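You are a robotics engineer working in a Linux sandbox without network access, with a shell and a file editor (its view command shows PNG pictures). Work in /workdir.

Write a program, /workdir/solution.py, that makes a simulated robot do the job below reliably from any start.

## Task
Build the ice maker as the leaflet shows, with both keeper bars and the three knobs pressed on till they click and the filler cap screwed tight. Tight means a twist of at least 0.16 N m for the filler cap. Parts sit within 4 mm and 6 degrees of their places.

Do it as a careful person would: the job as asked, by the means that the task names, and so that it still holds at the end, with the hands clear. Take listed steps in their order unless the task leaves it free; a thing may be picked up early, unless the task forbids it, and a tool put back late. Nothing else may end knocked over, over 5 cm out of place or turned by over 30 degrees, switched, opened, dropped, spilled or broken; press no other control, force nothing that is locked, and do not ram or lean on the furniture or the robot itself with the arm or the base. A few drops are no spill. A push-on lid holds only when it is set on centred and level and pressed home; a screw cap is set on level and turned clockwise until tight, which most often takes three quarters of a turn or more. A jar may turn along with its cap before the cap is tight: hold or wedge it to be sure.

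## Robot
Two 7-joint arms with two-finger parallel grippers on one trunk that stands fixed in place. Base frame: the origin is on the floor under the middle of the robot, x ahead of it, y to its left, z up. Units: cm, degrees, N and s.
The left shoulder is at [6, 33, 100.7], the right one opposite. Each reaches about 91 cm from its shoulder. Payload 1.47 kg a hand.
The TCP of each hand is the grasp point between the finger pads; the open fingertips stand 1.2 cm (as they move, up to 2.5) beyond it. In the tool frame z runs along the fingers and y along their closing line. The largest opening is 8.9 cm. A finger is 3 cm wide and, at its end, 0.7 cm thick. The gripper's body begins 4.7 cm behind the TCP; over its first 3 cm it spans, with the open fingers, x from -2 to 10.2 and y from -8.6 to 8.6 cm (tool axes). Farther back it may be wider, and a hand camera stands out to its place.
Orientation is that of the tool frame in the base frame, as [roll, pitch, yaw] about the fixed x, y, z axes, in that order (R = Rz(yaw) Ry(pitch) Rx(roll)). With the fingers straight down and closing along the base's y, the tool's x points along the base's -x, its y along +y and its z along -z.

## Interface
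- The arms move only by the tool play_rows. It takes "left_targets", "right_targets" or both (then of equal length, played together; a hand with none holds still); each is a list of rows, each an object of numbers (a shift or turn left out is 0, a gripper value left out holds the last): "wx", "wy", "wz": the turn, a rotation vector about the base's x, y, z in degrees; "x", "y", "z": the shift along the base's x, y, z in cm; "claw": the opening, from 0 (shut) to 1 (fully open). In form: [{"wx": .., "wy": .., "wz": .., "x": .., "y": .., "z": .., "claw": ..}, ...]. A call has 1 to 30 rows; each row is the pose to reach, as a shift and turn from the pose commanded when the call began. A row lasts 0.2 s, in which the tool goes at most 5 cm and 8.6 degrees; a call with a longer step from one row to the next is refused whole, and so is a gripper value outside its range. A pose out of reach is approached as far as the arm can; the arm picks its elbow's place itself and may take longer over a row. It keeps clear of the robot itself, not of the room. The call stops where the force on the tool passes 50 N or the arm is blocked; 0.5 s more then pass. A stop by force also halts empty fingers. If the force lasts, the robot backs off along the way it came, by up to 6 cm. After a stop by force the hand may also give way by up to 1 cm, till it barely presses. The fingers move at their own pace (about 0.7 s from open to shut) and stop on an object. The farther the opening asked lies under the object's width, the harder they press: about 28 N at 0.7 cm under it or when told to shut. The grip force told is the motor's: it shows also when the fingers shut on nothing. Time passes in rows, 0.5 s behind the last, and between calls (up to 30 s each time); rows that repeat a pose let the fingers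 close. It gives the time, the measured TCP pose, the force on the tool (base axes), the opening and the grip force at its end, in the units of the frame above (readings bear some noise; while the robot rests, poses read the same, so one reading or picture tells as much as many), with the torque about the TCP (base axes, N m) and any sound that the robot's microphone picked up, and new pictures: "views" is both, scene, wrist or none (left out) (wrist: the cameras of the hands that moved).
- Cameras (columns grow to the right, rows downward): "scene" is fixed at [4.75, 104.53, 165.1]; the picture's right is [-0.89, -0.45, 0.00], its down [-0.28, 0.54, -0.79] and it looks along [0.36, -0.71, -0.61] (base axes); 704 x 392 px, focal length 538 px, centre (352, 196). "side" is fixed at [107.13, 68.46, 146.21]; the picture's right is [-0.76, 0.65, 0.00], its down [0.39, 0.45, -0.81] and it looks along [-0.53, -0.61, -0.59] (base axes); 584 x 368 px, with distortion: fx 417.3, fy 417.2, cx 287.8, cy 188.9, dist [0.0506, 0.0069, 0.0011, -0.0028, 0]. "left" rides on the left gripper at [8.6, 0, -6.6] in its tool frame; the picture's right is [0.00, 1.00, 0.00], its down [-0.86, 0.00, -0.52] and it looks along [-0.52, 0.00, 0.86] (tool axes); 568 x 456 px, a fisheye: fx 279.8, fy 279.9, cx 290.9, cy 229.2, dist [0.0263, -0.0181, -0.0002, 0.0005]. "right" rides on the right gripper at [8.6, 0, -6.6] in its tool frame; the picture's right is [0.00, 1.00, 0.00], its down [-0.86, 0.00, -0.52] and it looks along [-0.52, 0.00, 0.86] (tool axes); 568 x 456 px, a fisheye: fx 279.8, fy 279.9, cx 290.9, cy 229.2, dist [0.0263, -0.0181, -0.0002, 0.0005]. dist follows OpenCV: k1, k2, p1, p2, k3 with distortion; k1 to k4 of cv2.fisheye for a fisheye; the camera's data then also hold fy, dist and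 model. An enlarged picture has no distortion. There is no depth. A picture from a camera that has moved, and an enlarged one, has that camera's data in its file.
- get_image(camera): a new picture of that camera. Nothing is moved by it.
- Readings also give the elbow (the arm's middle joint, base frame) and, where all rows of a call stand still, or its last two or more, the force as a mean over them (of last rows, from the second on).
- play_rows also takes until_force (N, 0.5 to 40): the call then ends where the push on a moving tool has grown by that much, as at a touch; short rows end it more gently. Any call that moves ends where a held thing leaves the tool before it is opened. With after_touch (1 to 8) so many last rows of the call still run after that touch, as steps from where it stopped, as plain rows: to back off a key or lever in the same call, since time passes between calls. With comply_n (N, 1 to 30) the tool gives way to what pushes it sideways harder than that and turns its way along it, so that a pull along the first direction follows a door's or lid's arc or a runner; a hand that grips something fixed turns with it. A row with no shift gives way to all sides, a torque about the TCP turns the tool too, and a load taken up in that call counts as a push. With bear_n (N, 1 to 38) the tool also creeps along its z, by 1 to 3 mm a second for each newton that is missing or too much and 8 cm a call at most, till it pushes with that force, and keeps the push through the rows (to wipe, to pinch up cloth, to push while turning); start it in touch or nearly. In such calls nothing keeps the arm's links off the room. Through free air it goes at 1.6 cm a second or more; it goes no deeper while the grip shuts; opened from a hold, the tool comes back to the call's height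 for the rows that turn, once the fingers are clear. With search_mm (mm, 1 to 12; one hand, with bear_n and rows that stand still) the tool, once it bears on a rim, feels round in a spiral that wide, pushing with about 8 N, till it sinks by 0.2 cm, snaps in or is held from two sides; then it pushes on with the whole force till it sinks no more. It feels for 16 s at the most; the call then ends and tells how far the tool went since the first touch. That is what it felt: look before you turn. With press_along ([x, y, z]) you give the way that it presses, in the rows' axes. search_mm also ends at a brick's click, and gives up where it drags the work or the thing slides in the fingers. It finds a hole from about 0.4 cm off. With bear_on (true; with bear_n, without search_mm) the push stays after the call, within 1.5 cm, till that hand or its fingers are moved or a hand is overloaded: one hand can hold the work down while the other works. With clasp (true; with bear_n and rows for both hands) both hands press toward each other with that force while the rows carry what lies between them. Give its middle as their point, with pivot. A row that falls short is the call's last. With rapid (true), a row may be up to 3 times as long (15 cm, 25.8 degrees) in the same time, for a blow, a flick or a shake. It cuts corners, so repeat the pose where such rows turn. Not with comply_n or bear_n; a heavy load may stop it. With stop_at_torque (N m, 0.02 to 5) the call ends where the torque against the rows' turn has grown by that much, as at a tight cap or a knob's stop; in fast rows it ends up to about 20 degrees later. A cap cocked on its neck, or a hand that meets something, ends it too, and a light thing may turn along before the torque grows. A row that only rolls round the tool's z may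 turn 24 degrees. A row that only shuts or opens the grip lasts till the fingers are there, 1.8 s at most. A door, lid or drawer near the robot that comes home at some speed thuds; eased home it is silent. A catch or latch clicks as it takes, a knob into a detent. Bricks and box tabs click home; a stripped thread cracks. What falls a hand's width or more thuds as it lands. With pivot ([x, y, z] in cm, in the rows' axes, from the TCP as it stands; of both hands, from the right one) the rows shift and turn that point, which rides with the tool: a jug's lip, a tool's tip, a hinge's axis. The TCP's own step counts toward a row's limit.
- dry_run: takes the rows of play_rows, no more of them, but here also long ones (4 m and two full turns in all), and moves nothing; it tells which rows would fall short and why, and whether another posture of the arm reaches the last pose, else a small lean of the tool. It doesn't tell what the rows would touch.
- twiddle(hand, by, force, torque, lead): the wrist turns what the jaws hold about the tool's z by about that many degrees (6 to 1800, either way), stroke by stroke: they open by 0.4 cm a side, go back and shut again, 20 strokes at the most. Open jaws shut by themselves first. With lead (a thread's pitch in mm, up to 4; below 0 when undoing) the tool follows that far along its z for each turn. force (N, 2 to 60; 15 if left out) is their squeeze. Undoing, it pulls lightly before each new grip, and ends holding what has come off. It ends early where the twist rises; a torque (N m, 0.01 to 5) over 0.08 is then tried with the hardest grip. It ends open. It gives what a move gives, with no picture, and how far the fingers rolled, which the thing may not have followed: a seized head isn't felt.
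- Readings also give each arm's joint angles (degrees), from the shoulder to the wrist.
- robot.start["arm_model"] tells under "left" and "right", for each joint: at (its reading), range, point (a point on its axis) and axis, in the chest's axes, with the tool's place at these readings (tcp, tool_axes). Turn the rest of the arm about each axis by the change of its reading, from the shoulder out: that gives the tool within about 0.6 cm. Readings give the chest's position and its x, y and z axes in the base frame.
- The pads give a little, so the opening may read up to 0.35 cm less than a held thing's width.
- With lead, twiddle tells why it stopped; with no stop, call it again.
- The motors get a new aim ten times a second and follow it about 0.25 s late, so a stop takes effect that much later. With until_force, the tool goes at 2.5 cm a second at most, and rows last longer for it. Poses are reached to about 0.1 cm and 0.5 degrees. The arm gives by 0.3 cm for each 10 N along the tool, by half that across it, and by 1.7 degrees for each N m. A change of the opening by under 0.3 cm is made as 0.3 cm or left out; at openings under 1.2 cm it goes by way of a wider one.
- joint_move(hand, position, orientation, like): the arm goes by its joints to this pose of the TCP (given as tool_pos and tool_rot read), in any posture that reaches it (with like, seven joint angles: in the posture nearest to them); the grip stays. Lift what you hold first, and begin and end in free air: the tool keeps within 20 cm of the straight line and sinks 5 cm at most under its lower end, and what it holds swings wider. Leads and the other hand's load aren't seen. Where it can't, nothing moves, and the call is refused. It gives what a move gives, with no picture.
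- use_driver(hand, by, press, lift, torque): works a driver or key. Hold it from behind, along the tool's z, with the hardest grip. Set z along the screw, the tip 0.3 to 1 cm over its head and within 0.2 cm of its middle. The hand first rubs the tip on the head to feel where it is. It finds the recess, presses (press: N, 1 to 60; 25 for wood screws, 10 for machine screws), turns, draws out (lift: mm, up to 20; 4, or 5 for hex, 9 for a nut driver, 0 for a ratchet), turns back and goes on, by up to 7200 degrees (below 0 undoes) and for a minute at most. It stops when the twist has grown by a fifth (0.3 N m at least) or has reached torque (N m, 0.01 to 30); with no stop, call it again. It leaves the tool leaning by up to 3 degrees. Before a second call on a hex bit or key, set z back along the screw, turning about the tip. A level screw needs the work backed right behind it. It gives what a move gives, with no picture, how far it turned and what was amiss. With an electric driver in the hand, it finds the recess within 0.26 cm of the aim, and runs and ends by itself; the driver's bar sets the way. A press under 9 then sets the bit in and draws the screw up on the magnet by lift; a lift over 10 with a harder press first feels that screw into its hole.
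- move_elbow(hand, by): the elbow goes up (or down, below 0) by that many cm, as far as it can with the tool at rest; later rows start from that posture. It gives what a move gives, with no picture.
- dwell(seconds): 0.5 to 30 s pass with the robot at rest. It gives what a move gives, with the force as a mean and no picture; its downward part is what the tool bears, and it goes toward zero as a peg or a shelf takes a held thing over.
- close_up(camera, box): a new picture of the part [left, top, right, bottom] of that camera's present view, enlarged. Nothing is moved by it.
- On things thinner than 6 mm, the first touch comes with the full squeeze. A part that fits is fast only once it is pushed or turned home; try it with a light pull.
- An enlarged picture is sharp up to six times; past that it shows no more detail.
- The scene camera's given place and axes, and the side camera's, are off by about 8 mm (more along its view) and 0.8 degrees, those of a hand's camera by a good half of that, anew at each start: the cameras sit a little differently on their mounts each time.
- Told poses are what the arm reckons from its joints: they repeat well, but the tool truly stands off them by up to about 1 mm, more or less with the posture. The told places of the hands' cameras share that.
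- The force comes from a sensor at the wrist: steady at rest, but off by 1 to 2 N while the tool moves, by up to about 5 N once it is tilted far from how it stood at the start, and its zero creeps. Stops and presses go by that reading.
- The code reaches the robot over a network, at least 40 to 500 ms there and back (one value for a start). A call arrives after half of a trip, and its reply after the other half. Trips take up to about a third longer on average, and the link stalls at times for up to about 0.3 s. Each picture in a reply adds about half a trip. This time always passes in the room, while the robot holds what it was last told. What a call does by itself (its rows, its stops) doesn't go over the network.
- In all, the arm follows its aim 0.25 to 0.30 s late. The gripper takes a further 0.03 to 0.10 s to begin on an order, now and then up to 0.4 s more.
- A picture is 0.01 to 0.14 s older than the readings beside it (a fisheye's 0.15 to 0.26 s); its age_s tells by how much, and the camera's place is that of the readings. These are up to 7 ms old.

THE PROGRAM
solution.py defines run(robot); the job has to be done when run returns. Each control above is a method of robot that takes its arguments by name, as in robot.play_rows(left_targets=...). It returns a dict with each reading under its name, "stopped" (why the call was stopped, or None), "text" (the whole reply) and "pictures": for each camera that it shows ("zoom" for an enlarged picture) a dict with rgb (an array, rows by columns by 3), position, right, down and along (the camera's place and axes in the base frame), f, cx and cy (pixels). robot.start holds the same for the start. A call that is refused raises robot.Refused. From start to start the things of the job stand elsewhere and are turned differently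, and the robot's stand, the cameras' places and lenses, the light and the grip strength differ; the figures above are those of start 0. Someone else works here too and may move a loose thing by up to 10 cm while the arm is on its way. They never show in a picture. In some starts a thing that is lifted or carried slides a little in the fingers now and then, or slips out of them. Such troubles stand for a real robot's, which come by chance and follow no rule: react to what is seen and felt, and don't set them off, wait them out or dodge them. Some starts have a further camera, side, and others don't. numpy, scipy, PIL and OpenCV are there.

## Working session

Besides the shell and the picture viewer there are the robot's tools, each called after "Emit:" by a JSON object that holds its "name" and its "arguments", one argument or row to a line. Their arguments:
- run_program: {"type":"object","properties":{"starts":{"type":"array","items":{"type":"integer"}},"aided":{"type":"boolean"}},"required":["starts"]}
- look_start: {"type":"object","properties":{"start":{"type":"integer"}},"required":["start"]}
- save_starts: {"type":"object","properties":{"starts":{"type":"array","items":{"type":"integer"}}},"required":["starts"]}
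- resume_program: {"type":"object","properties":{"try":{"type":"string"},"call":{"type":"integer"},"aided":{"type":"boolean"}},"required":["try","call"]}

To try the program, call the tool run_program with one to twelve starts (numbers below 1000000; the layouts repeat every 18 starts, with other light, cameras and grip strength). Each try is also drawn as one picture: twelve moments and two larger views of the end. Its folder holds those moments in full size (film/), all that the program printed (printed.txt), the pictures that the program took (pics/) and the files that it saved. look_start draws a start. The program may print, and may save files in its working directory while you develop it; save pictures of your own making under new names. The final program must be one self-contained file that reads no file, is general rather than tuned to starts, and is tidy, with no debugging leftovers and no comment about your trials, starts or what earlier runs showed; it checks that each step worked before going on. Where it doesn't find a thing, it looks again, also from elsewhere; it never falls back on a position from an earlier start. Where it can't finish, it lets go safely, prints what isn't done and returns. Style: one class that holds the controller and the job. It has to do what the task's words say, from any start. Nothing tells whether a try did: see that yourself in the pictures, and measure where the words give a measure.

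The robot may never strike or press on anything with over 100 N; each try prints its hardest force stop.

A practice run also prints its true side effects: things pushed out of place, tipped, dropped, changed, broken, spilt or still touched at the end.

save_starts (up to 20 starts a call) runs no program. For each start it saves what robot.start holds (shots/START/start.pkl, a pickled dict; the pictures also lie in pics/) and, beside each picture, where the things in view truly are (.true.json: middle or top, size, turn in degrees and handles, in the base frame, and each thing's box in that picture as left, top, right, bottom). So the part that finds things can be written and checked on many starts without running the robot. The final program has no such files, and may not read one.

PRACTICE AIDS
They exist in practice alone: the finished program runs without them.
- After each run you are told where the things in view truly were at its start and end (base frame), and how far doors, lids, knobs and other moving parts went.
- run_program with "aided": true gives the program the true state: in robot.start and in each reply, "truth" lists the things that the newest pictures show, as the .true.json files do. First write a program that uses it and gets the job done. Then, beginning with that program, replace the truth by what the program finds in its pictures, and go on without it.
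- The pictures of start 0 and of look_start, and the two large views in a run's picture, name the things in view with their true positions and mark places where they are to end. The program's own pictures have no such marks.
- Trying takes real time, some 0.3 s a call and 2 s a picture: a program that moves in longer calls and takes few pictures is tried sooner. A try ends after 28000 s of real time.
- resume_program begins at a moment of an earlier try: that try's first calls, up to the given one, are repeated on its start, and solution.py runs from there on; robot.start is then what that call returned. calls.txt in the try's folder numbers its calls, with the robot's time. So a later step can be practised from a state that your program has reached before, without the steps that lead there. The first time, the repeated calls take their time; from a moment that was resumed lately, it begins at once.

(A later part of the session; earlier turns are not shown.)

```bash
cd /workdir && cat p2_vision.py
```

```text
# ---------------------------------------------------------------------------- vision

BINS = 8  # edge directions told apart; one more map holds a colour


def make_view(picture, tool, mount, opening):
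    image = cv2.GaussianBlur(picture["rgb"].astype(np.float32), (0, 0), 0.7)
    grain = np.median(contrast(image[:, 1:] - image[:, :-1], image[:, 1:]))
    return Record(image=image, f=picture["f"], centre=vec(picture["cx"], picture["cy"]),
                  tool=tool, camera=tool @ mount, opening=opening,
                  faint=max(0.006, 1.2 * grain))


def project(view, points):
    local = (points - view.camera[:3, 3]) @ view.camera[:3, :3]
    return view.centre + view.f * local[..., :2] / np.maximum(local[..., 2:], 1e-3)


def sample(image, pixels):
    pixels = pixels.astype(np.float32)
    return cv2.remap(image, pixels[..., 0], pixels[..., 1], cv2.INTER_LINEAR,
                     borderMode=cv2.BORDER_REPLICATE)


def contrast(change, colour):
    return norm(change, axis=-1) / (norm(colour, axis=-1) + 60)


def blueness(image):
    return (image[..., 2] - image[..., 0]) / (image[..., 2] + image[..., 0] + 10)


def has_colour(image, colour):
    """How well each pixel shows the colour, from 0 to 1."""
    red, green, blue = np.moveaxis(image, -1, 0)
    if colour == "blue":
        level = (blueness(image) - 0.1) / 0.1
    elif colour == "green":
        level = ((green - np.maximum(red, blue)) / (green + 10) - 0.08) / 0.1
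    else:
        level = (0.24 - abs(blueness(image))) / 0.08
    return np.clip(level, 0, 1)


def feature_maps(image, colour):
    """Edge strength by direction of the edge's normal, and the colour, each from 0 to 1."""
    gx, gy = cv2.Sobel(image, -1, 1, 0) / 8, cv2.Sobel(image, -1, 0, 1) / 8
    u = cv2.GaussianBlur((gx * gx - gy * gy).sum(2), (0, 0), 0.7)
    v = cv2.GaussianBlur((2 * gx * gy).sum(2), (0, 0), 0.7)
    size = np.hypot(u, v) + 1e-6
    strength = size / (norm(image, axis=2) + 60) ** 2
    strength = strength / (strength + 0.02 ** 2)
    maps = [strength * np.clip((u * np.cos(a) + v * np.sin(a)) / size, 0, 1) ** 2
            for a in np.arange(BINS) * 2 * np.pi / BINS]
    return np.array(maps + [has_colour(image, colour)], np.float32)


def direction_bin(tangent):
    normal = np.arctan2(tangent[..., 0], -tangent[..., 1])
    return np.round(normal * BINS / np.pi).astype(int) % BINS


def widened(maps, radius):
    """The maps made tolerant of a shift by this many pixels."""
    radius = max(1, round(radius))
    disc = cv2.getStructuringElement(cv2.MORPH_ELLIPSE, (2 * radius + 1,) * 2)
    edges = [cv2.GaussianBlur(cv2.dilate(m, disc), (0, 0), 0.7 * radius) for m in maps[:BINS]]
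    return np.array(edges + [cv2.GaussianBlur(maps[BINS], (0, 0), 0.7 * radius)])


def hidden(points, eye, solids, grow):
    """Which points have one of the solids, grown by that much, between them and the eye."""
    out = np.zeros(len(points), bool)
    for solid in solids:
        room = solid[:, 3] + grow - points @ solid[:, :3].T
        rate = (eye - points) @ solid[:, :3].T
        t = room / np.where(abs(rate) < 1e-9, 1e-9, rate)
        enter = np.where(rate < 0, t, 0).max(1)
        out |= enter < np.where(rate >= 0, t, 1).min(1).clip(None, 1)
    return out


def in_sight(view, points, blockers):
    """Which points are in the picture and not behind the hand or a (solids, pose, grow)."""
    eye = view.camera[:3, 3]
    pixels = project(view, points)
    seen = ((pixels > 4) & (pixels < vec(*view.image.shape[1::-1]) - 5)).all(1)
    for solids, m, grow in [(hand_solids(view.opening), view.tool, 0.12), *blockers]:
        back = inv(m)
        seen[seen] = ~hidden(carried(back, points[seen]), carried(back, eye), solids, grow)
    return seen


def outline(edges, m, eye):
    """Places and tangents of a model's edge points as they show from the eye."""
    places, tangents, bulge = carried(m, edges[:, :3]), edges[:, 3:6] @ m[:3, :3].T, edges[:, 6:]
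    toward = eye - places
    toward -= tangents * (toward * tangents).sum(1, keepdims=True)
    distance = norm(toward, axis=1, keepdims=True) + 1e-9
    toward /= distance
    sine = np.clip(bulge / distance, -0.9, 0.9)
    offset = np.cross(tangents, toward) * np.sqrt(1 - sine ** 2) + toward * sine
    return places + bulge * offset, tangents


def visible_edges(view, shape, m, others):
    eye = view.camera[:3, 3]
    places, tangents = outline(shape.edges, m, eye)
    blockers = [(shape.solids, m, -0.04)] + [(o.solids, at, 0.05) for o, at in others]
    across = abs((unit(places - eye) * tangents).sum(1)) < 0.93
    return np.flatnonzero(across & in_sight(view, places, blockers))


def visible_marks(view, shape, m, others):
    marks = carried(m, shape.marks)
    return marks[in_sight(view, marks, [(o.solids, at, 0.05) for o, at in others])]


def nearest_edges(view, places, tangents, reach):
    """For each model point its normal in the picture, the offset of the edge along that normal
    (pixels, within reach) and that edge's strength."""
    pixels = project(view, places)
    along = unit(project(view, places + 0.01 * tangents) - pixels)
    normals = along[:, ::-1] * (-1, 1)
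    offsets = np.arange(-reach - 1, reach + 1.01, 0.5)
    rays = pixels[:, None] + offsets[None, :, None] * normals[:, None]
    profile = sum(sample(view.image, rays + k * along[:, None]) for k in (-1.5, 0, 1.5)) / 3
    slope = contrast(profile[:, 2:] - profile[:, :-2], profile[:, 1:-1])
    before, here, after = slope[:, :-2], slope[:, 1:-1], slope[:, 2:]
    strength = np.clip(here / view.faint - 1, 0, None)
    strength = strength / (strength + 4) * ((here > before) & (here >= after))
    offsets = offsets[2:-2]
    best = np.arange(len(places)), (strength * np.exp(-1.4 * (offsets / reach) ** 2)).argmax(1)
    a, b, c = before[best], here[best], after[best]
    fine = 0.25 * np.clip((a - c) / np.minimum(a - 2 * b + c, -1e-9), -1, 1)
    return normals, offsets[best[1]] + fine, strength[best]


def pixel_size(view, m):
    """Centimetres to a pixel at a pose's place."""
    return max(6, (m[:3, 3] - view.camera[:3, 3]) @ view.camera[:3, 2]) / view.f


def displaced(guess, axes, offset):
    """The guess (or a stack) shifted along and turned about these axes by six numbers."""
    return axes @ pose(offset[..., :3], offset[..., 3:]) @ inv(axes) @ guess


def rough_offsets(view, shape, guess, spread, axes, others):
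    """A few likely offsets from the guess, by a random search that narrows in rounds."""
    index = visible_edges(view, shape, guess, others)
    if len(index) < 12:
        return []
    random = np.random.default_rng(0)
    places, tangents = outline(shape.edges[random.permutation(index)[:140]], guess,
                               view.camera[:3, 3])
    layer = direction_bin(project(view, places + 0.01 * tangents) - project(view, places))
    marks = visible_marks(view, shape, guess, others)
    weights = np.r_[np.full(len(places), 1 / len(places)),
                    np.full(len(marks), 0.3 / max(1, len(marks)))]
    layer = np.r_[layer, np.full(len(marks), BINS)]
    points = carried(inv(guess), np.r_[places, marks])
    half = cv2.resize(view.image, None, fx=0.5, fy=0.5, interpolation=cv2.INTER_AREA)
    maps = feature_maps(half, shape.colour)
    lever = np.sqrt((norm(places - axes[:3, 3], axis=1) ** 2).mean())
    per_cm = np.repeat([1, np.degrees(1 / lever)], 3)

    def scores(offsets, tolerant):
        poses = displaced(guess, axes, offsets)
        moved = points @ poses[:, :3, :3].transpose(0, 2, 1) + poses[:, None, :3, 3]
        pixels = np.clip(project(view, moved) / 2 + 0.25, 0, vec(*half.shape[1::-1]) - 1)
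        columns, rows = np.moveaxis(pixels.astype(int), -1, 0)
        prior = 0.01 * ((offsets / spread) ** 2).sum(1)
        return tolerant[layer, rows, columns] @ weights - prior

    offsets = random.normal(size=(3000, 6)) * spread
    offsets[0] = 0
    for tolerance in (0.2, 0.12, 0.06):
        tolerant = widened(maps, tolerance / pixel_size(view, guess) / 2)
        for _ in range(2):
            best = offsets[np.argsort(-scores(offsets, tolerant))[:40]]
            step = np.minimum(0.5 * spread, tolerance * per_cm)
            children = np.repeat(best, 20, axis=0) + random.normal(size=(800, 6)) * step
            offsets = np.r_[best, children]
    kept = []
    for offset in best:
        if all(norm((offset - other) / per_cm) > 0.25 for other in kept):
            kept.append(offset)
    return kept[:3]


def polish(view, shape, guess, spread, axes, others, offset):
    """Least-squares fit of the model's edges to the picture's, and how well they then agree."""
    eye = view.camera[:3, 3]
    size = pixel_size(view, guess)
    slack = max(1.1, 0.04 / size)
    for step, reach in enumerate(np.array([5, 4, 3, 2.5, 2, 2, 2]) * slack):
        m = displaced(guess, axes, offset)
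        if step % 3 == 0:
            index = visible_edges(view, shape, m, others)
            if len(index) < 12:
                return None
        places, tangents = outline(shape.edges[index], m, eye)
        normals, miss, strength = nearest_edges(view, places, tangents, round(reach))
        pixels = project(view, places)
        pull = np.stack([((project(view, places + 1e-4 * e) - pixels) * normals).sum(1) / 1e-4
                         for e in np.eye(3)], 1)
        twist = np.radians(np.cross(places - carried(axes, offset[:3]), pull))
        jacobian = np.c_[pull @ axes[:3, :3], twist @ axes[:3, :3]]
        weight = strength / (1 + (miss / (0.3 * reach)) ** 2)
        weight *= min(1, 40 / (weight.sum() + 1e-9)) / (0.5 * slack) ** 2
        certainty = jacobian.T @ (jacobian * weight[:, None])
        offset = offset + np.linalg.solve(certainty + np.diag(spread ** -2),
                                          jacobian.T @ (weight * miss) - offset / spread ** 2)
    m = displaced(guess, axes, offset)
    agrees = (abs(miss) < slack) & (strength > 0.08)
    key = agrees[shape.key[index]].mean() if shape.key[index].sum() > 5 else None
    marks = visible_marks(view, shape, m, others)
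    tint = has_colour(sample(view.image, project(view, marks)[None]), shape.colour).mean() \
        if len(marks) else 1.0
    if shape.halo:
        middle = carried(m, shape.marks.mean(0))
        halo = project(view, ring(middle, shape.halo, unit(eye - middle), 12)[:, :3])
        tint -= has_colour(sample(view.image, halo[None]), shape.colour).mean()
    match = agrees.sum() / (len(index) + 10) - 0.005 * ((offset / spread) ** 2).sum()
    return Record(pose=m, offset=offset, agreement=agrees.mean(), count=len(index), tint=tint,
                  key=key, certainty=certainty, match=match,
                  score=match + 0.3 * tint + 0.1 * (key or 0))


def best_of(fits):
    return max(filter(None, fits), key=lambda found: found.score, default=None)


def favoured(*fits):
    """The first of the fits, unless the edges of a later one match clearly better."""
    best = None
    for found in filter(None, fits):
        if best is None or found.match > best.match + 0.05:
            best = found
    return best


def fit(view, shape, guess, spread, others=(), axes=None):
    """The best fit of a model near a guess, or None if too little of it is in sight.

    `spread` tells how far off the guess may be: three shifts along and three turns about `axes`
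    (the base's axes at the guess's place unless given). `others` are (model, pose) in the way.
    """
    axes = pose(guess[:3, 3]) if axes is None else axes
    spread = vec(*spread)

    def best_from(offsets):
        return best_of(polish(view, shape, guess, spread, axes, others, o) for o in offsets)

    best = best_from(rough_offsets(view, shape, guess, spread, axes, others))
    if best is None or not 0.4 < best.agreement < 0.9:
        return best
    nudges = np.diag(np.minimum(spread, 0.12))[np.argsort(-spread[:3], kind="stable")[:2]]
    return best_of([best, best_from(best.offset + np.r_[nudges, -nudges])])


def table_grid(centre, radius, height, cell):
    """Points of a level square grid: rows run along y and columns along x."""
    steps = np.arange(-radius, radius, cell)
    x, y = np.meshgrid(centre[0] + steps, centre[1] + steps)
    return np.dstack([x, y, np.full_like(x, height)])


def scan(view, shape, rest, centre, radius, yaws, count):
    """The likeliest poses of a part that lies as `rest` does, at any place and of these yaws.

    The picture is laid out flat at each height at which the model has level edges, and the
    model's points are summed there for all places at once.
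    """
    cell, margin = 0.25, 56
    places, tangents = outline(shape.edges, rest, rest[:3, 3] + Z * 60)
    back = inv(rest)
    usable = ~hidden(carried(back, places), carried(back, rest[:3, 3] + Z * 60), shape.solids,
                     -0.04) & (abs(tangents[:, 2]) < 0.7)
    index = np.random.default_rng(0).permutation(np.flatnonzero(usable))[:110]
    marks = carried(rest, shape.marks)
    points = np.r_[places[index], marks] - rest[:3, 3] * (1, 1, 0)
    weights = np.r_[np.full(len(index), 1 / len(index)), np.full(len(marks), 0.4 / len(marks))]
    if shape.halo:
        points = np.r_[points, ring(points[len(index):].mean(0), shape.halo, Z, 12)[:, :3]]
        weights = np.r_[weights, np.full(12, -0.05)]
    heights = np.round(points[:, 2])
    maps = {}
    for height in np.unique(heights):
        grid = table_grid(centre, radius, points[heights == height, 2].mean(), cell / 2)
        pixels = project(view, grid)
        inside = ((pixels > 0) & (pixels < view.image.shape[1::-1])).all(2)
        layers = widened(feature_maps(sample(view.image, pixels), shape.colour), 1) * inside
        maps[height] = np.pad(layers[:, ::2, ::2], ((0, 0), (margin,) * 2, (margin,) * 2))
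    grid = grid[::2, ::2]
    n = len(grid)
    best, best_yaw = np.zeros((n, n), np.float32), np.zeros((n, n))
    for yaw in yaws:
        spin = pose(turn=Z * yaw)
        cells = np.round(carried(spin, points)[:, :2] / cell).astype(int) + margin
        layers = np.r_[direction_bin(carried(spin, tangents[index])),
                       np.full(len(points) - len(index), BINS)]
        total = np.zeros((n, n), np.float32)
        for (column, row), height, layer, weight in zip(cells, heights, layers, weights):
            cv2.scaleAdd(maps[height][layer, row:row + n, column:column + n], weight, total, total)
        best_yaw[total > best] = yaw
        best = np.maximum(best, total)
    peaks = np.argwhere((best == cv2.dilate(best, np.ones((13, 13)))) & (best > 0.5))
    peaks = sorted(map(tuple, peaks), key=lambda peak: -best[peak])[:count]
    level = shifted(rest, rest[:3, 3] * (-1, -1, 0))
    return [pose(grid[peak] * (1, 1, 0), Z * best_yaw[peak]) @ level for peak in peaks]


def distinct(things, apart):
    """The records by falling score, without those that lie this near to a better one."""
    kept = []
    for thing in sorted(things, key=lambda t: -t.score):
        if all(norm((thing.pose - other.pose)[:2, 3]) > apart for other in kept):
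            kept.append(thing)
    return kept
```

```bash
cd /workdir && sed -n 1,560p p3_job.py
```

```text
# ---------------------------------------------------------------------------- the parts

def grips(place, headings, width, leans=(0, 12, 24)):
    """Tool poses in a part's axes. A lean adds reach and leaves the fingertips where they are."""
    tip = fingertip(width)
    return [downward(vec(*place) + Z * (1.5 * np.sin(np.radians(lean)) - tip), heading, lean)
            @ pose(-tip * Z) for lean in leans for heading in headings]


def part(name, shape, hand, grips, opening, width, twins=(0,), base=0, aim=(0, 0, 7), back=0):
    """`opening` and `width` are the jaws' before and in the grip, `twins` the yaws at which the
    part is the same, `base` its origin's height over what it lies on. It is aimed from `aim` off
    its seat, and `back` farther from the camera, so that both show."""
    places = shape.edges[:, :3]
    size = np.ptp(places, axis=0)
    is_round, is_long = len(twins) > 2, size.max() > 10
    step = 360 if is_round else 3 if is_long else 15
    return Record(name=name, shape=shape, hand=hand, grips=grips, opening=opening, width=width,
                  twins=twins, base=base, aim=vec(*aim), back=back, is_round=is_round,
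                  is_long=is_long, apart=max(2.5, 0.8 * size[:2].min()),
                  yaws=range(0, 360 // len(twins), step))


def extent(part, m):
    return carried(m, part.shape.edges[:, :3])


def fallen(upright, tilt, middle, width, tipping=80, yaw=0):
    """A part that has come to lie tilted about the x axis, and is righted by `tipping` it back.

    Its origin is the point `middle` at which it is gripped: a round part across that axis, with a
    hand that leans, and a long part, which is first turned by `yaw`, with a hand that rolls.
    """
    lie = pose(turn=X * tilt) @ pose(turn=Z * yaw) @ pose(-vec(*middle))
    on_end = tilt == 180 or upright is KNOB
    if upright.is_long:
        holds = [pose(turn=X * (tilt - 90)) @ downward((0, 0, 0), heading) for heading in (0, 180)]
    else:
        holds = [downward((0, 0, 0), 90, -25), downward((0, 0, 0), 270, tipping - 25)][:2 - on_end]
    way = part(upright.name, placed(upright.shape, lie), upright.hand,
               [hold @ pose((0.3 - fingertip(width)) * Z) for hold in holds], width + 2, width,
               ANY_YAW if on_end else (0,), base=-extent(upright, lie)[:, 2].min())
    way.tipping = tipping
    return way


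ANY_YAW = range(0, 360, 30)
FRAME = part("frame", frame_model(), "left",
             grips((0, 6.3, 8.7), (0, 180), 1.4) + grips((0, -6.3, 8.7), (0, 180), 1.4),
             4.5, 1.4)
DRAWER = part("drawer", drawer_model(), "left", grips((0, -7.15, 3.6), (0, 180), 1.7, (0, 12)),
              4.0, 1.68, aim=(0, -15.4, 0.9))
TRAY = part("tray", tray_model(), "right", grips((0, 0, 4.8), (270, 90), 0.4),
            2.5, 0.4, aim=(0, 0, 6))
BAR = part("keeper bar", bar_model(), "right", grips((0, 0, 2.75), (180,), 1.4),
           2.8, 1.4, (0, 180), aim=(0, 0, 3.6))
KNOB = part("knob", knob_model(), "right",
            grips((0, -0.4, 1.55), (270,), 2.7, (0, 25)) + grips((0, -0.4, 1.55), (90,), 2.7, (0,)),
            4.2, 2.68, base=1.39, aim=(0, -3.6, 0))
COVER = part("cover", cover_model(), "left", grips((0, 0, 4.5), (270, 90), 4.2),
             6.5, 4.2, (0, 180), back=6)
STRAINER = part("strainer", strainer_model(), "right", grips((0, 0, 4.3), (215,), 1.0),
                3.0, 1.0, ANY_YAW, back=4)
CAP = part("filler cap", cap_model(), "right", grips((0, 0, 2.9), (215,), 4.9),
           7.5, 4.92, ANY_YAW, back=4)
CAP_ON_NECK = part(CAP.name, CAP.shape, "left", grips((0, 0, 2.9), (205,), 4.9, (0,)), 6.5, 4.92)

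UPRIGHT = {p.name: p for p in (FRAME, DRAWER, TRAY, BAR, KNOB, COVER, STRAINER, CAP)}
FALLEN = [fallen(KNOB, 90, (0, 0, 0), 2.7), fallen(KNOB, -90, (0, 0, 0), 2.7),
          fallen(STRAINER, 73, (0, 0, 1.6), 3.85), fallen(STRAINER, 141, (0, 0, 1.6), 3.85),
          fallen(CAP, 90, (0, 0, 1.55), 4.92), fallen(CAP, 180, (0, 0, 1.55), 4.92),
          fallen(TRAY, 81, (1.2, 0, 1.1), 2.15, 35, 90), fallen(TRAY, 81, (-1.2, 0, 1.1), 2.15, 35, -90),
          fallen(BAR, 90, (0, 0, 0.6), 1.15, 52)]

COLUMNS = (6.6, 0, -6.6)
SEATS = {  # in the frame's axes
    DRAWER.name: [pose((0, 0, 0.5))],
    TRAY.name: [pose((x, 0, 6.55)) for x in COLUMNS],
    BAR.name: [pose((0, y, 9.2)) for y in (6.3, -6.3)],
    KNOB.name: [pose((x, -8.7, 8.33)) for x in COLUMNS],
    COVER.name: [pose((0, 0, 10.2))],
    STRAINER.name: [pose((0, 0, 12.68))],
    CAP.name: [pose((0, 0, 13.75))],  # before it is turned down
}
FOOTPRINT = rectangle(-10.6, 10.6, -7, 7)
FRAME_BULK = [box(-10.6, 10.6, -9.8, 7, 0, 12)]
TABLE_HEIGHT = 74.0
BOARD = 0.8  # thickness of the boards that the parts come on
PRESS_FORCE = 37  # at which a press without a click is given up
CAP_TORQUE = 0.25  # N m, with a margin over what counts as tight
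POSE_SCATTER = (0.04, 0.1)  # cm and degrees, of the hand's told pose
ON_PARTS, ON_FRAME = 2.8, (6.5, 9, 12.3)  # heights at which a falling part may come to rest
OVER_PARTS = 6  # height at which a carried part clears the others
CELL = 0.5  # of the map of the table

# `swivel` (right and left on the table) keeps the elbow up and off the wall, `posture` starts the
# search for joint angles, and `branch` tells which way the first three joints are to turn.
ARMS = {
    "left": Record(shoulder=vec(6, 33, 0), swivel=(15, 15), posture=(-50, 15, 50, 110, -10, 70, 0),
                   branch=(0, 0, 0), park=downward((42, 42, 104), 180)),
    "right": Record(shoulder=vec(6, -33, 0), swivel=(62, 38), posture=(-90, -55, 95, 110, 55, 75, 0),
                    branch=(-90, -55, 95), park=downward((42, -30, 104), 180)),
}


def away_from_camera(tool):
    return -unit(tool[:3, 0] * (1, 1, 0))


def above(grasp):
    """The tool pose from which the camera has a part in sight that is gripped at `grasp`."""
    return shifted(grasp, 7 * Z + 3 * away_from_camera(grasp))


# ---------------------------------------------------------------------------- the job

class IceMakerJob:
    """Drives the two arms through the steps of the leaflet."""

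    def __init__(self, robot):
        self.robot = robot
        self.state = robot.start
        self.mounts = dict.fromkeys(ARMS, CAMERA_MOUNT)
        self.table = TABLE_HEIGHT
        self.wood = None  # the blueness below which a pixel shows the table
        self.grid = table_grid((55, 5), 50, self.table, CELL)
        self.seen = self.bare = None  # maps of the table
        self.edge = None  # x of the table's near edge
        self.frame = None
        self.stand = None  # where the frame was set down
        self.built = []  # (part, seat)
        self.loose = []  # records of part, pose and score
        self.held = None  # record of part, pose in the tool, and where it was taken
        self.left_at = None  # where the part in work left the hand
        self.upset = False  # whether parts may lie on a wrong side or on other things
        self.vacant = []  # flat places that parts were taken from
        self.way_out = None  # (hand, tool pose) to go back to after a setback
        self.clicked = False  # whether a click was heard since the part in work was aimed
        self.cap_tight = False

    # ------------------------------------------------------------------------ kinematics

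    def tool(self, hand):
        m = pose(self.state[f"{hand}_tool_pos"])
        m[:3, :3] = Rotation.from_euler("xyz", self.state[f"{hand}_tool_rot"], True).as_matrix()
        return m

    def opening(self, hand):
        return self.state[f"{hand}_gripper_width"]

    def chain(self, hand, angles):
        """The joints' places and axes, and the tool's pose, at these joint angles."""
        arm = self.robot.start["arm_model"][hand]
        m, places, axes = pose(self.state["chest position"]), [], []
        for at, point, axis, angle in zip(arm["at"], arm["point"], arm["axis"], angles):
            places.append(carried(m, point))
            axes.append(m[:3, :3] @ axis)
            m = m @ pose(point, unit(vec(*axis)) * (angle - at)) @ pose(-vec(*point))
        tool = pose(arm["tcp"])
        tool[:3, :3] = np.transpose(arm["tool_axes"])
        return np.array(places), np.array(axes), m @ tool

    def joints_for(self, hand, goal):
        """Joint angles that reach a tool pose with some room to spare, or None."""
        angles = vec(*ARMS[hand].posture)
        swing = np.radians(np.interp(goal[1, 3], (-15, 5), ARMS[hand].swivel))
        for _ in range(60):
            places, axes, tool = self.chain(hand, angles)
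            turn = turn_of(goal @ inv(tool))
            if abs(turn @ axes[6]) > 20:
                angles[6] += turn @ axes[6]
                continue
            miss = np.r_[goal[:3, 3] - tool[:3, 3], 30 * np.radians(turn),
                         10 * (swing - swivel(places))]
            if abs(miss).max() < 0.05:
                return self.best_branch(hand, angles)
            nudged = [places + 1e-4 * np.cross(axis, places - place) * (np.arange(7) > j)[:, None]
                      for j, (place, axis) in enumerate(zip(places, axes))]
            jacobian = np.r_[np.cross(axes, tool[:3, 3] - places).T, 30 * axes.T,
                             [[1e5 * (swivel(p) - swivel(places)) for p in nudged]]]
            step = np.degrees(np.linalg.solve(jacobian.T @ jacobian + 0.5 * np.eye(7),
                                              jacobian.T @ miss))
            angles += step * min(1, 15 / abs(step).max())
        return None

    def best_branch(self, hand, angles):
        """Of the two ways that the shoulder gives one posture, the one that this arm keeps to."""
        low, high = np.transpose(self.robot.start["arm_model"][hand]["range"])
        twin = angles * (1, -1, 1, 1, 1, 1, 1) + (180, 0, 180, 0, 0, 0, 0)
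        angles = min(((a + 180) % 360 - 180 for a in (angles, twin)),
                     key=lambda a: norm(a[:3] - ARMS[hand].branch))
        usable = (angles > low + 6).all() and (angles < high - 6).all() and angles[3] > 22
        return angles if usable else None

    def reaches(self, hand, *goals):
        return all(self.joints_for(hand, goal) is not None for goal in goals)

    def within_reach(self, hand, goal):
        """The pose, drawn toward the shoulder as far as needed, and the joint angles for it."""
        inward = unit((ARMS[hand].shoulder - goal[:3, 3]) * (1, 1, 0))
        for distance in range(0, 20, 2):
            angles = self.joints_for(hand, shifted(goal, inward * distance))
            if angles is not None:
                return shifted(goal, inward * distance), angles
        raise RuntimeError("out of reach")

    def route(self, hand, goal, rider):
        """Tool poses toward a goal, along which a pose that rides in the hand goes straight.

        They turn the way that the wrist allows, and keep off the shoulder.
        """
        start = self.tool(hand)
        end, angles = self.within_reach(hand, goal)
        spin = heading_of(end) - heading_of(start)
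        wrist_axis = self.chain(hand, angles)[1][6]
        roll = (angles[6] - self.state[f"{hand}_joint angles"][6]) * np.sign(wrist_axis[2])
        spin += 360 * round((roll - spin) / 360)
        steps = 2 + int(max(abs(spin) / 6.4, norm((end - start)[:2, 3]) / 2.4))
        path = [spun(between(start @ rider, spun(end @ rider, -spin), share), spin * share)
                @ inv(rider) for share in np.linspace(0, 1, steps)]
        for m in path[1:-1]:
            outward = (m[:3, 3] - ARMS[hand].shoulder) * (1, 1, 0)
            m[:3, 3] += unit(outward) * max(0, 32 - norm(outward))
        return path

    # ------------------------------------------------------------------------ motion

    def command(self, control, **arguments):
        """Has the robot act, keeps its readings and listens for a click."""
        self.state = getattr(self.robot, control)(**arguments)
        self.clicked |= any(line.startswith("heard") and ("snap" in line or "click" in line)
                            for line in self.state["text"].splitlines())

    def move(self, hand, *goals, pace=3.0, spin=6.5, rest=1, opening=None, **options):
        """Goes straight through these tool poses; tells whether something stopped it.

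        `pace` and `spin` are the longest shift and turn of a row; `rest` rows stand at the end.
        """
        path, last = [], self.tool(hand)
        for goal in goals:
            distance, angle = gap(last, goal)
            n = int(max(distance / pace, angle / spin)) + 1
            path += [between(last, goal, k / n) for k in range(1, n + 1)]
            last = goal
        path += [last] * rest
        while path:
            start, rows = self.tool(hand), []
            while path and len(rows) < 30 and gap(start, path[0])[1] < 170:
                m = path.pop(0)
                step = np.r_[m[:3, 3] - start[:3, 3], turn_of(m @ inv(start))]
                rows.append(dict(zip(("x", "y", "z", "wx", "wy", "wz"), step.tolist())))
            if opening is not None:
                rows[0]["claw"] = opening / FULL_OPENING
            self.command("play_rows", **{f"{hand}_targets": rows}, **options)
            if self.state["stopped"]:
                return True
        return False

    def go(self, hand, *goals, **options):
        """A move that must arrive."""
        if self.move(hand, *goals, **options):
            raise RuntimeError(self.state["stopped"])
        if not is_near(self.tool(hand), goals[-1], 2, 5):
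            raise RuntimeError("the arm fell short")

    def settle(self, hand, goal):
        for _ in range(3):
            if not is_near(self.tool(hand), goal, 0.04, 0.25):
                self.go(hand, goal)

    def nudge(self, **shifts):
        """Shifts the aims of the named hands, however far a load holds the hands off them."""
        n = int(max(map(norm, shifts.values())) / 0.3) + 1
        shares = np.minimum(np.arange(1, n + 3) / n, 1)
        self.command("play_rows", **{
            f"{hand}_targets": [dict(zip("xyz", (share * shift).tolist())) for share in shares]
            for hand, shift in shifts.items()})

    def set_opening(self, hand, opening):
        self.command("play_rows", **{f"{hand}_targets": [{"claw": opening / FULL_OPENING}]})

    def fly(self, hand, goal, opening=None):
        """Takes the empty hand to a pose: straight if near, else through the free air above."""
        if not is_near(self.tool(hand), goal, 8, 30):
            ceiling = self.table + 24
            if self.tool(hand)[2, 3] < ceiling - 1:
                start = self.tool(hand)
                self.move(hand, shifted(start, Z * min(6, ceiling - start[2, 3])),
                          self.within_reach(hand, raised_to(start, ceiling))[0], pace=4, rest=0)
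            high, angles = self.within_reach(hand, raised_to(goal, ceiling))
            orientation = Rotation.from_matrix(high[:3, :3]).as_euler("xyz", True)
            try:
                self.command("joint_move", hand=hand, position=high[:3, 3].tolist(),
                             orientation=orientation.tolist(), like=angles.tolist())
            except self.robot.Refused:
                self.move(hand, *self.route(hand, high, pose())[1:])
            if self.state["stopped"]:
                raise RuntimeError(self.state["stopped"])
        self.go(hand, goal, pace=4, opening=opening)

    def approach(self, part, tool):
        """Takes the hand, opened for a part, to a pose or as near above it as the frame allows."""
        if part is not FRAME:
            tool = self.cleared(tool, hand_outline(part.opening, part.opening), Z, 0.5)
        self.fly(part.hand, tool, part.opening)

    def park(self, hand):
        if gap(self.tool(hand), ARMS[hand].park)[0] > 2:
            self.fly(hand, ARMS[hand].park)

    # ------------------------------------------------------------------------ looking

    def look(self, hand, points, margin):
        """An enlarged picture from the hand's camera that takes in these points and a margin."""
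        lens = self.robot.start["pictures"][hand]
        tool = self.tool(hand)
        rays = carried(inv(tool @ self.mounts[hand]), points)
        depths = np.maximum(rays[:, 2:], 3)
        low = np.maximum(((rays[:, :2] - margin) / depths).min(0), (-1.3, -1.3))
        high = np.minimum(((rays[:, :2] + margin) / depths).max(0), (1.3, 0.7))
        low, high = np.minimum(low, high - 0.35), np.maximum(high, low + 0.35)
        flat = np.dstack(np.meshgrid(*np.linspace(low, high, 5).T))
        off_axis = norm(flat, axis=2, keepdims=True) + 1e-9
        pixels = (lens["cx"], lens["cy"]) + lens["f"] * flat * np.arctan(off_axis) / off_axis
        corners = vec(pixels[:, 0, 0].max(), pixels[0, :, 1].max(),
                      pixels[:, -1, 0].min(), pixels[-1, :, 1].min())
        corners = corners.clip(0, lens["rgb"].shape[1::-1] * 2)
        reply = self.robot.close_up(camera=hand, box=corners.astype(int).tolist())
        return make_view(reply["pictures"]["zoom"], tool, self.mounts[hand], self.opening(hand))

    def overview(self, hand, x, y, height=44):
        """A wide picture from above a place on the table."""
        self.park("left" if hand == "right" else "right")
        tool = downward((x, y, self.table + height), 180, 20) @ pose(-CAMERA_MOUNT[:3, 3])
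        self.fly(hand, self.within_reach(hand, tool)[0], FULL_OPENING)
        return self.look(hand, [(x, y, self.table)], 0.62 * height)

    def hover(self, part, at, grasp):
        """A close picture of a part, from above the pose in which it is gripped."""
        self.approach(part, above(grasp))
        return self.look(part.hand, extent(part, at), 2)

    def view_frame(self, hand, heading, lean):
        """A picture of the whole frame, with the hand at this heading and lean."""
        tool = downward(carried(self.frame, 6 * Z), heading, lean) @ pose(-CAMERA_MOUNT[:3, 3])
        tool = shifted(tool, -26 * (tool @ CAMERA_MOUNT)[:3, 2])
        self.fly(hand, self.within_reach(hand, tool)[0], FULL_OPENING)
        return self.look(hand, extent(FRAME, self.frame), 1.5)

    def assembly(self):
        """A model of what is built. Parts with play in their seats only hide the others."""
        firm = [placed(p.shape, seat) for p, seat in self.built if p is BAR or p is COVER]
        slack = [placed(p.shape, seat) for p, seat in self.built if p is TRAY or not p.is_long]
        return joined([FRAME.shape, *firm], slack)

    def in_the_way(self):
        return [] if self.frame is None else [(self.assembly(), self.frame)]

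    def cleared(self, tool, body, way, margin):
        """The tool pose, shifted along a way until these points of it are clear of the assembly."""
        solids = FRAME_BULK + self.assembly().solids
        while clearance(carried(inv(self.frame) @ tool, body), solids) < margin:
            tool = shifted(tool, way)
        return tool

    def measure(self, view, part, guess):
        """The best fit of a loose part that lies about at the guess, if it is a plausible one.

        It is taken to lie level, on the table or a board, unless another pose fits clearly better.
        """
        def tilted(m, shift, tilt):
            tilts = tilt * (part is not BAR) + 0.1, tilt * (part is not KNOB) + 0.1
            return fit(view, part.shape, m, (0.5, 0.5, shift, *tilts, turn), others, m)

        others = [] if part is FRAME else self.in_the_way()
        yaws, turn = ((0, 180) if part is TRAY else (0,)), 3
        if not part.is_long and not part.is_round:
            yaws, turn = range(0, 360, 45), 15
        best = level = best_of(fit(view, part.shape, spun(levelled(guess), yaw),
                                   (0.5, 0.5, 0.4, 0.2, 0.2, turn), others) for yaw in yaws)
        if level and part is not FRAME:
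            rise = level.pose[2, 3] - part.base - self.table
            height = self.table + part.base + BOARD * (rise > BOARD / 2)
            flat = rise < 2 * BOARD and fit(view, part.shape, levelled(level.pose, height),
                                            (0.3, 0.3, 0.02, 0.1, 0.1, turn / 3), others)
            turned = spun(guess, yaw_of(level.pose) - yaw_of(guess))
            best = favoured(flat, level, tilted(turned, 0.4, 3 if part.is_long else 10))
            if best.agreement < 0.75 and self.upset:
                best = favoured(best, tilted(guess, 0.8, 10), tilted(best.pose, 0.8, 10))
        if not best or best.agreement < 0.5 or (best.tint < 0.55 and part is not DRAWER):
            return None
        best.part = part
        return None if others and self.is_built_in(view, best) else best

    def is_built_in(self, view, found):
        """Whether a find lies in a filled seat or behind the assembly, and so is no loose part."""
        seats = [self.frame @ seat for kind, seat in self.built if kind.name == found.part.name]
        back = inv(self.frame)
        behind = hidden(carried(back @ found.pose, found.part.shape.marks),
                        carried(back, view.camera[:3, 3]), self.assembly().solids, 0.05)
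        return behind.mean() > 0.6 or any(gap(found.pose, seat)[0] < 2.5 for seat in seats)

    def spot(self, view, part, regions, count):
        """The likeliest parts of a kind in regions (height, centre, radius) of a picture."""
        ways = [UPRIGHT[part.name]] + [way for way in FALLEN if self.upset and way.name == part.name]
        guesses = [(way, guess) for way in ways for height, *region in regions
                   for guess in scan(view, way.shape, pose(Z * (self.table + way.base + height)),
                                     *region, way.yaws, count + 3)]
        if part is DRAWER:  # its model also matches the frame's walls
            guesses = [(way, m) for way, m in guesses if norm((m - self.frame)[:2, 3]) > 9]
        return distinct(filter(None, (self.measure(view, *guess) for guess in guesses)),
                        part.apart)[:count]

    def in_view(self, view):
        """The centre and radius of the table's part that a picture shows."""
        height, width = view.image.shape[:2]
        ray = view.camera[:3, :3] @ np.r_[(vec(width, height) / 2 - view.centre) / view.f, 1]
        depth = (self.table - view.camera[2, 3]) / ray[2]
        return view.camera[:3, 3] + ray * depth, min(36, 0.6 * depth * width / view.f)

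    def missing(self, part):
        return len(SEATS[part.name]) - sum(p is part for p, _ in self.built)

    def known(self, part):
        return [thing for thing in self.loose if thing.part.name == part.name]

    def take_note(self, view, part):
        """Adds what a picture shows of a kind of part to the list of loose things."""
        regions = [(0.6, *self.in_view(view))]
        if self.upset:
            regions.append((ON_PARTS, *self.in_view(view)))
        if self.upset and part is not KNOB and part is not DRAWER:
            regions += [(height, self.frame[:2, 3], 13) for height in ON_FRAME]
        count = self.missing(part) + self.upset
        self.loose += self.spot(view, part, regions, count)
        self.keep_best(part, count)

    def keep_best(self, part, count):
        best = distinct(self.known(part), part.apart)[:count]
        self.loose = [thing for thing in self.loose if thing.part.name != part.name] + best

    def sweep(self, hand, near):
        """Wide pictures of the whole bench, beginning near a place."""
        yield self.overview(hand, *near[:2], height=32)
        ys = (-28, -12, 4) if hand == "right" else (6, 24, 42)
        places = [vec(self.edge + x, y) for x in (10, 26) for y in ys]
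        for place in sorted(places, key=lambda place: norm(place - near[:2])):
            yield self.overview(hand, *place, height=36)

    def track(self, view, others=(), spread=0.5):
        """Updates the frame's pose from a picture; tells whether it showed where expected."""
        found = fit(view, self.assembly(), self.frame, (spread, spread, 0.04, 0.1, 0.1, 4 * spread),
                    others)
        if not found or found.agreement < 0.55 or found.count < 60:
            return False
        self.frame = levelled(found.pose, self.table)
        return True

    def find_frame(self, hand):
        """Looks for the frame, with all that is in it, round its last place."""
        last = self.frame
        for view in self.sweep(hand, last[:3, 3]):
            yaws = yaw_of(last) + np.arange(-87, 90, 3)
            for self.frame in [last, *scan(view, self.assembly(), pose(Z * self.table),
                                           last[:2, 3], 25, yaws, 3)]:
                if self.track(view) and self.track(view):
                    return
        self.frame = last
        raise RuntimeError("the frame is not to be seen")

    def calibrate(self, hand, angles):
        """Finds how the camera sits on the hand, from views of the frame at these (heading, lean).

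        This also gives the frame's pose and the table's height. Returns the views.
        """
        views = [self.view_frame(hand, heading, lean) for heading, lean in angles]
        mount, frame = self.mounts[hand], self.frame
        table_doubt = 0.15 if self.table == TABLE_HEIGHT else 0.03

        def misses(values, shots):
            error, standing = pose(values[:3], values[3:6]), pose(values[6:9], Z * values[9])
            rows = [values[:6] / 0.5, [(values[8] - self.table) / table_doubt]]
            for view, found in shots:
                m = view.camera @ inv(error) @ inv(view.camera) @ standing
                miss = np.r_[m[:3, 3] - found.pose[:3, 3], turn_of(m @ inv(found.pose))]
                scatter = inv(found.certainty) + np.diag(np.repeat(POSE_SCATTER, 3) ** 2)
                rows.append(np.linalg.solve(np.linalg.cholesky(scatter), miss))
            return np.concatenate(rows)

        for spread in ((0.7, 0.7, 0.6, 1, 1, 2), (0.15, 0.15, 0.15, 0.4, 0.4, 0.4)):
            shots = [(view, fit(view, FRAME.shape, frame, spread)) for view in views]
            shots = [(view, found) for view, found in shots if found and found.agreement > 0.6]
            best = least_squares(misses, np.r_[np.zeros(6), frame[:3, 3], yaw_of(frame)],
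                                 args=(shots,))
            mount, frame = mount @ pose(best.x[:3], best.x[3:6]), pose(best.x[6:9], Z * best.x[9])
            for view in views:
                view.camera = view.tool @ mount
        if len(shots) < 3 or best.cost > 20:
            raise RuntimeError("the views of the frame disagree")
        self.mounts[hand], self.frame, self.table = mount, frame, frame[2, 3]
        return views

    # ------------------------------------------------------------------------ the table

    def shows_table(self, view, points):
        return blueness(sample(view.image, project(view, points)[None])[0]) < self.wood

    def chart(self, view):
        """Enters in the map where a picture shows bare table."""
        points = self.grid.reshape(-1, 3)
        seen = in_sight(view, points, [(FRAME.shape.solids, self.frame, 0.8)])
        bare = blueness(sample(view.image, project(view, self.grid))) < self.wood
        self.seen |= seen.reshape(bare.shape)
        self.bare |= seen.reshape(bare.shape) & bare

    def covered(self, m, hx, hy):
        """The cells of the map under a rectangle of these half sizes."""
        return (abs(carried(inv(m), self.grid)[..., :2]) < (hx, hy)).all(2)

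    def room_map(self, bare):
        """For each cell the distance to the nearest obstacle; below zero within one."""
        free = cv2.medianBlur((bare | (self.grid[..., 0] < self.edge + 1.5)).astype(np.uint8), 3)
        outside, inside = (cv2.distanceTransform(cells, cv2.DIST_L2, 3) for cells in (free, 1 - free))
        return CELL * (outside - inside)

    def room_at(self, room, points):
        cells = np.round((points[..., :2] - self.grid[0, 0, :2]) / CELL).astype(int)
        cells = cells.clip(0, len(room) - 1)
        return room[cells[..., 1], cells[..., 0]].min(-1)

    def free_place(self, yaw, wish, front, hand="left"):
        """A pose for the frame on bare table near a wished place, with room `front` cm ahead of
        it and within reach of the hand that is to work there."""
        drawers = [self.covered(thing.pose, 11, 9) for thing in self.loose if thing.part is DRAWER]
        taken = np.any([np.zeros_like(self.bare), *drawers], axis=0)
        now, later = self.room_map(self.bare & ~taken), self.room_map(self.bare | taken)
        best, places = None, vec(*wish, self.table) + rectangle(-2, 14, -16, 20)
        stretch = np.maximum(0, norm((places + 6.6 * X - ARMS[hand].shoulder)[:, :2], axis=1) - 71)
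        for turn in (0, -8, 8, -16, 16):
            spin = pose(turn=Z * (yaw + turn))
            under = self.room_at(now, places[:, None] + carried(spin, FOOTPRINT))
            ahead = self.room_at(later, places[:, None]
                                 + carried(spin, rectangle(-10.2, 10.2, -7 - front, -7)))
            cost = 20 * np.maximum(0, 1.5 - under) + 3 * np.maximum(0, 1.5 - ahead) + 3 * stretch \
                + abs(places[:, :2] - wish) @ (0.5, 0.1) + abs(turn) / 8
            if best is None or cost.min() < best[0]:
                best = cost.min(), under[cost.argmin()], shifted(spin, places[cost.argmin()])
        if best[1] < 0.4:
            raise RuntimeError("no room for the frame")
        return best[2]

    def faces_right(self, views):
        """Whether the drawer opening is on the side it is taken to be: the table shows through."""
        flipped, votes = self.frame @ pose(turn=Z * 180), 0
        for view in views:
            for sign, m, other in ((1, self.frame, flipped), (-1, flipped, self.frame)):
                points = carried(m, rectangle(-8, 8, -11, -8))
                through = in_sight(view, points, [(FRAME.shape.solids, m, 0.4)]) \
                    & hidden(carried(inv(other), points), carried(inv(other), view.camera[:3, 3]),
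                             FRAME.shape.solids[1:2], 0)
```

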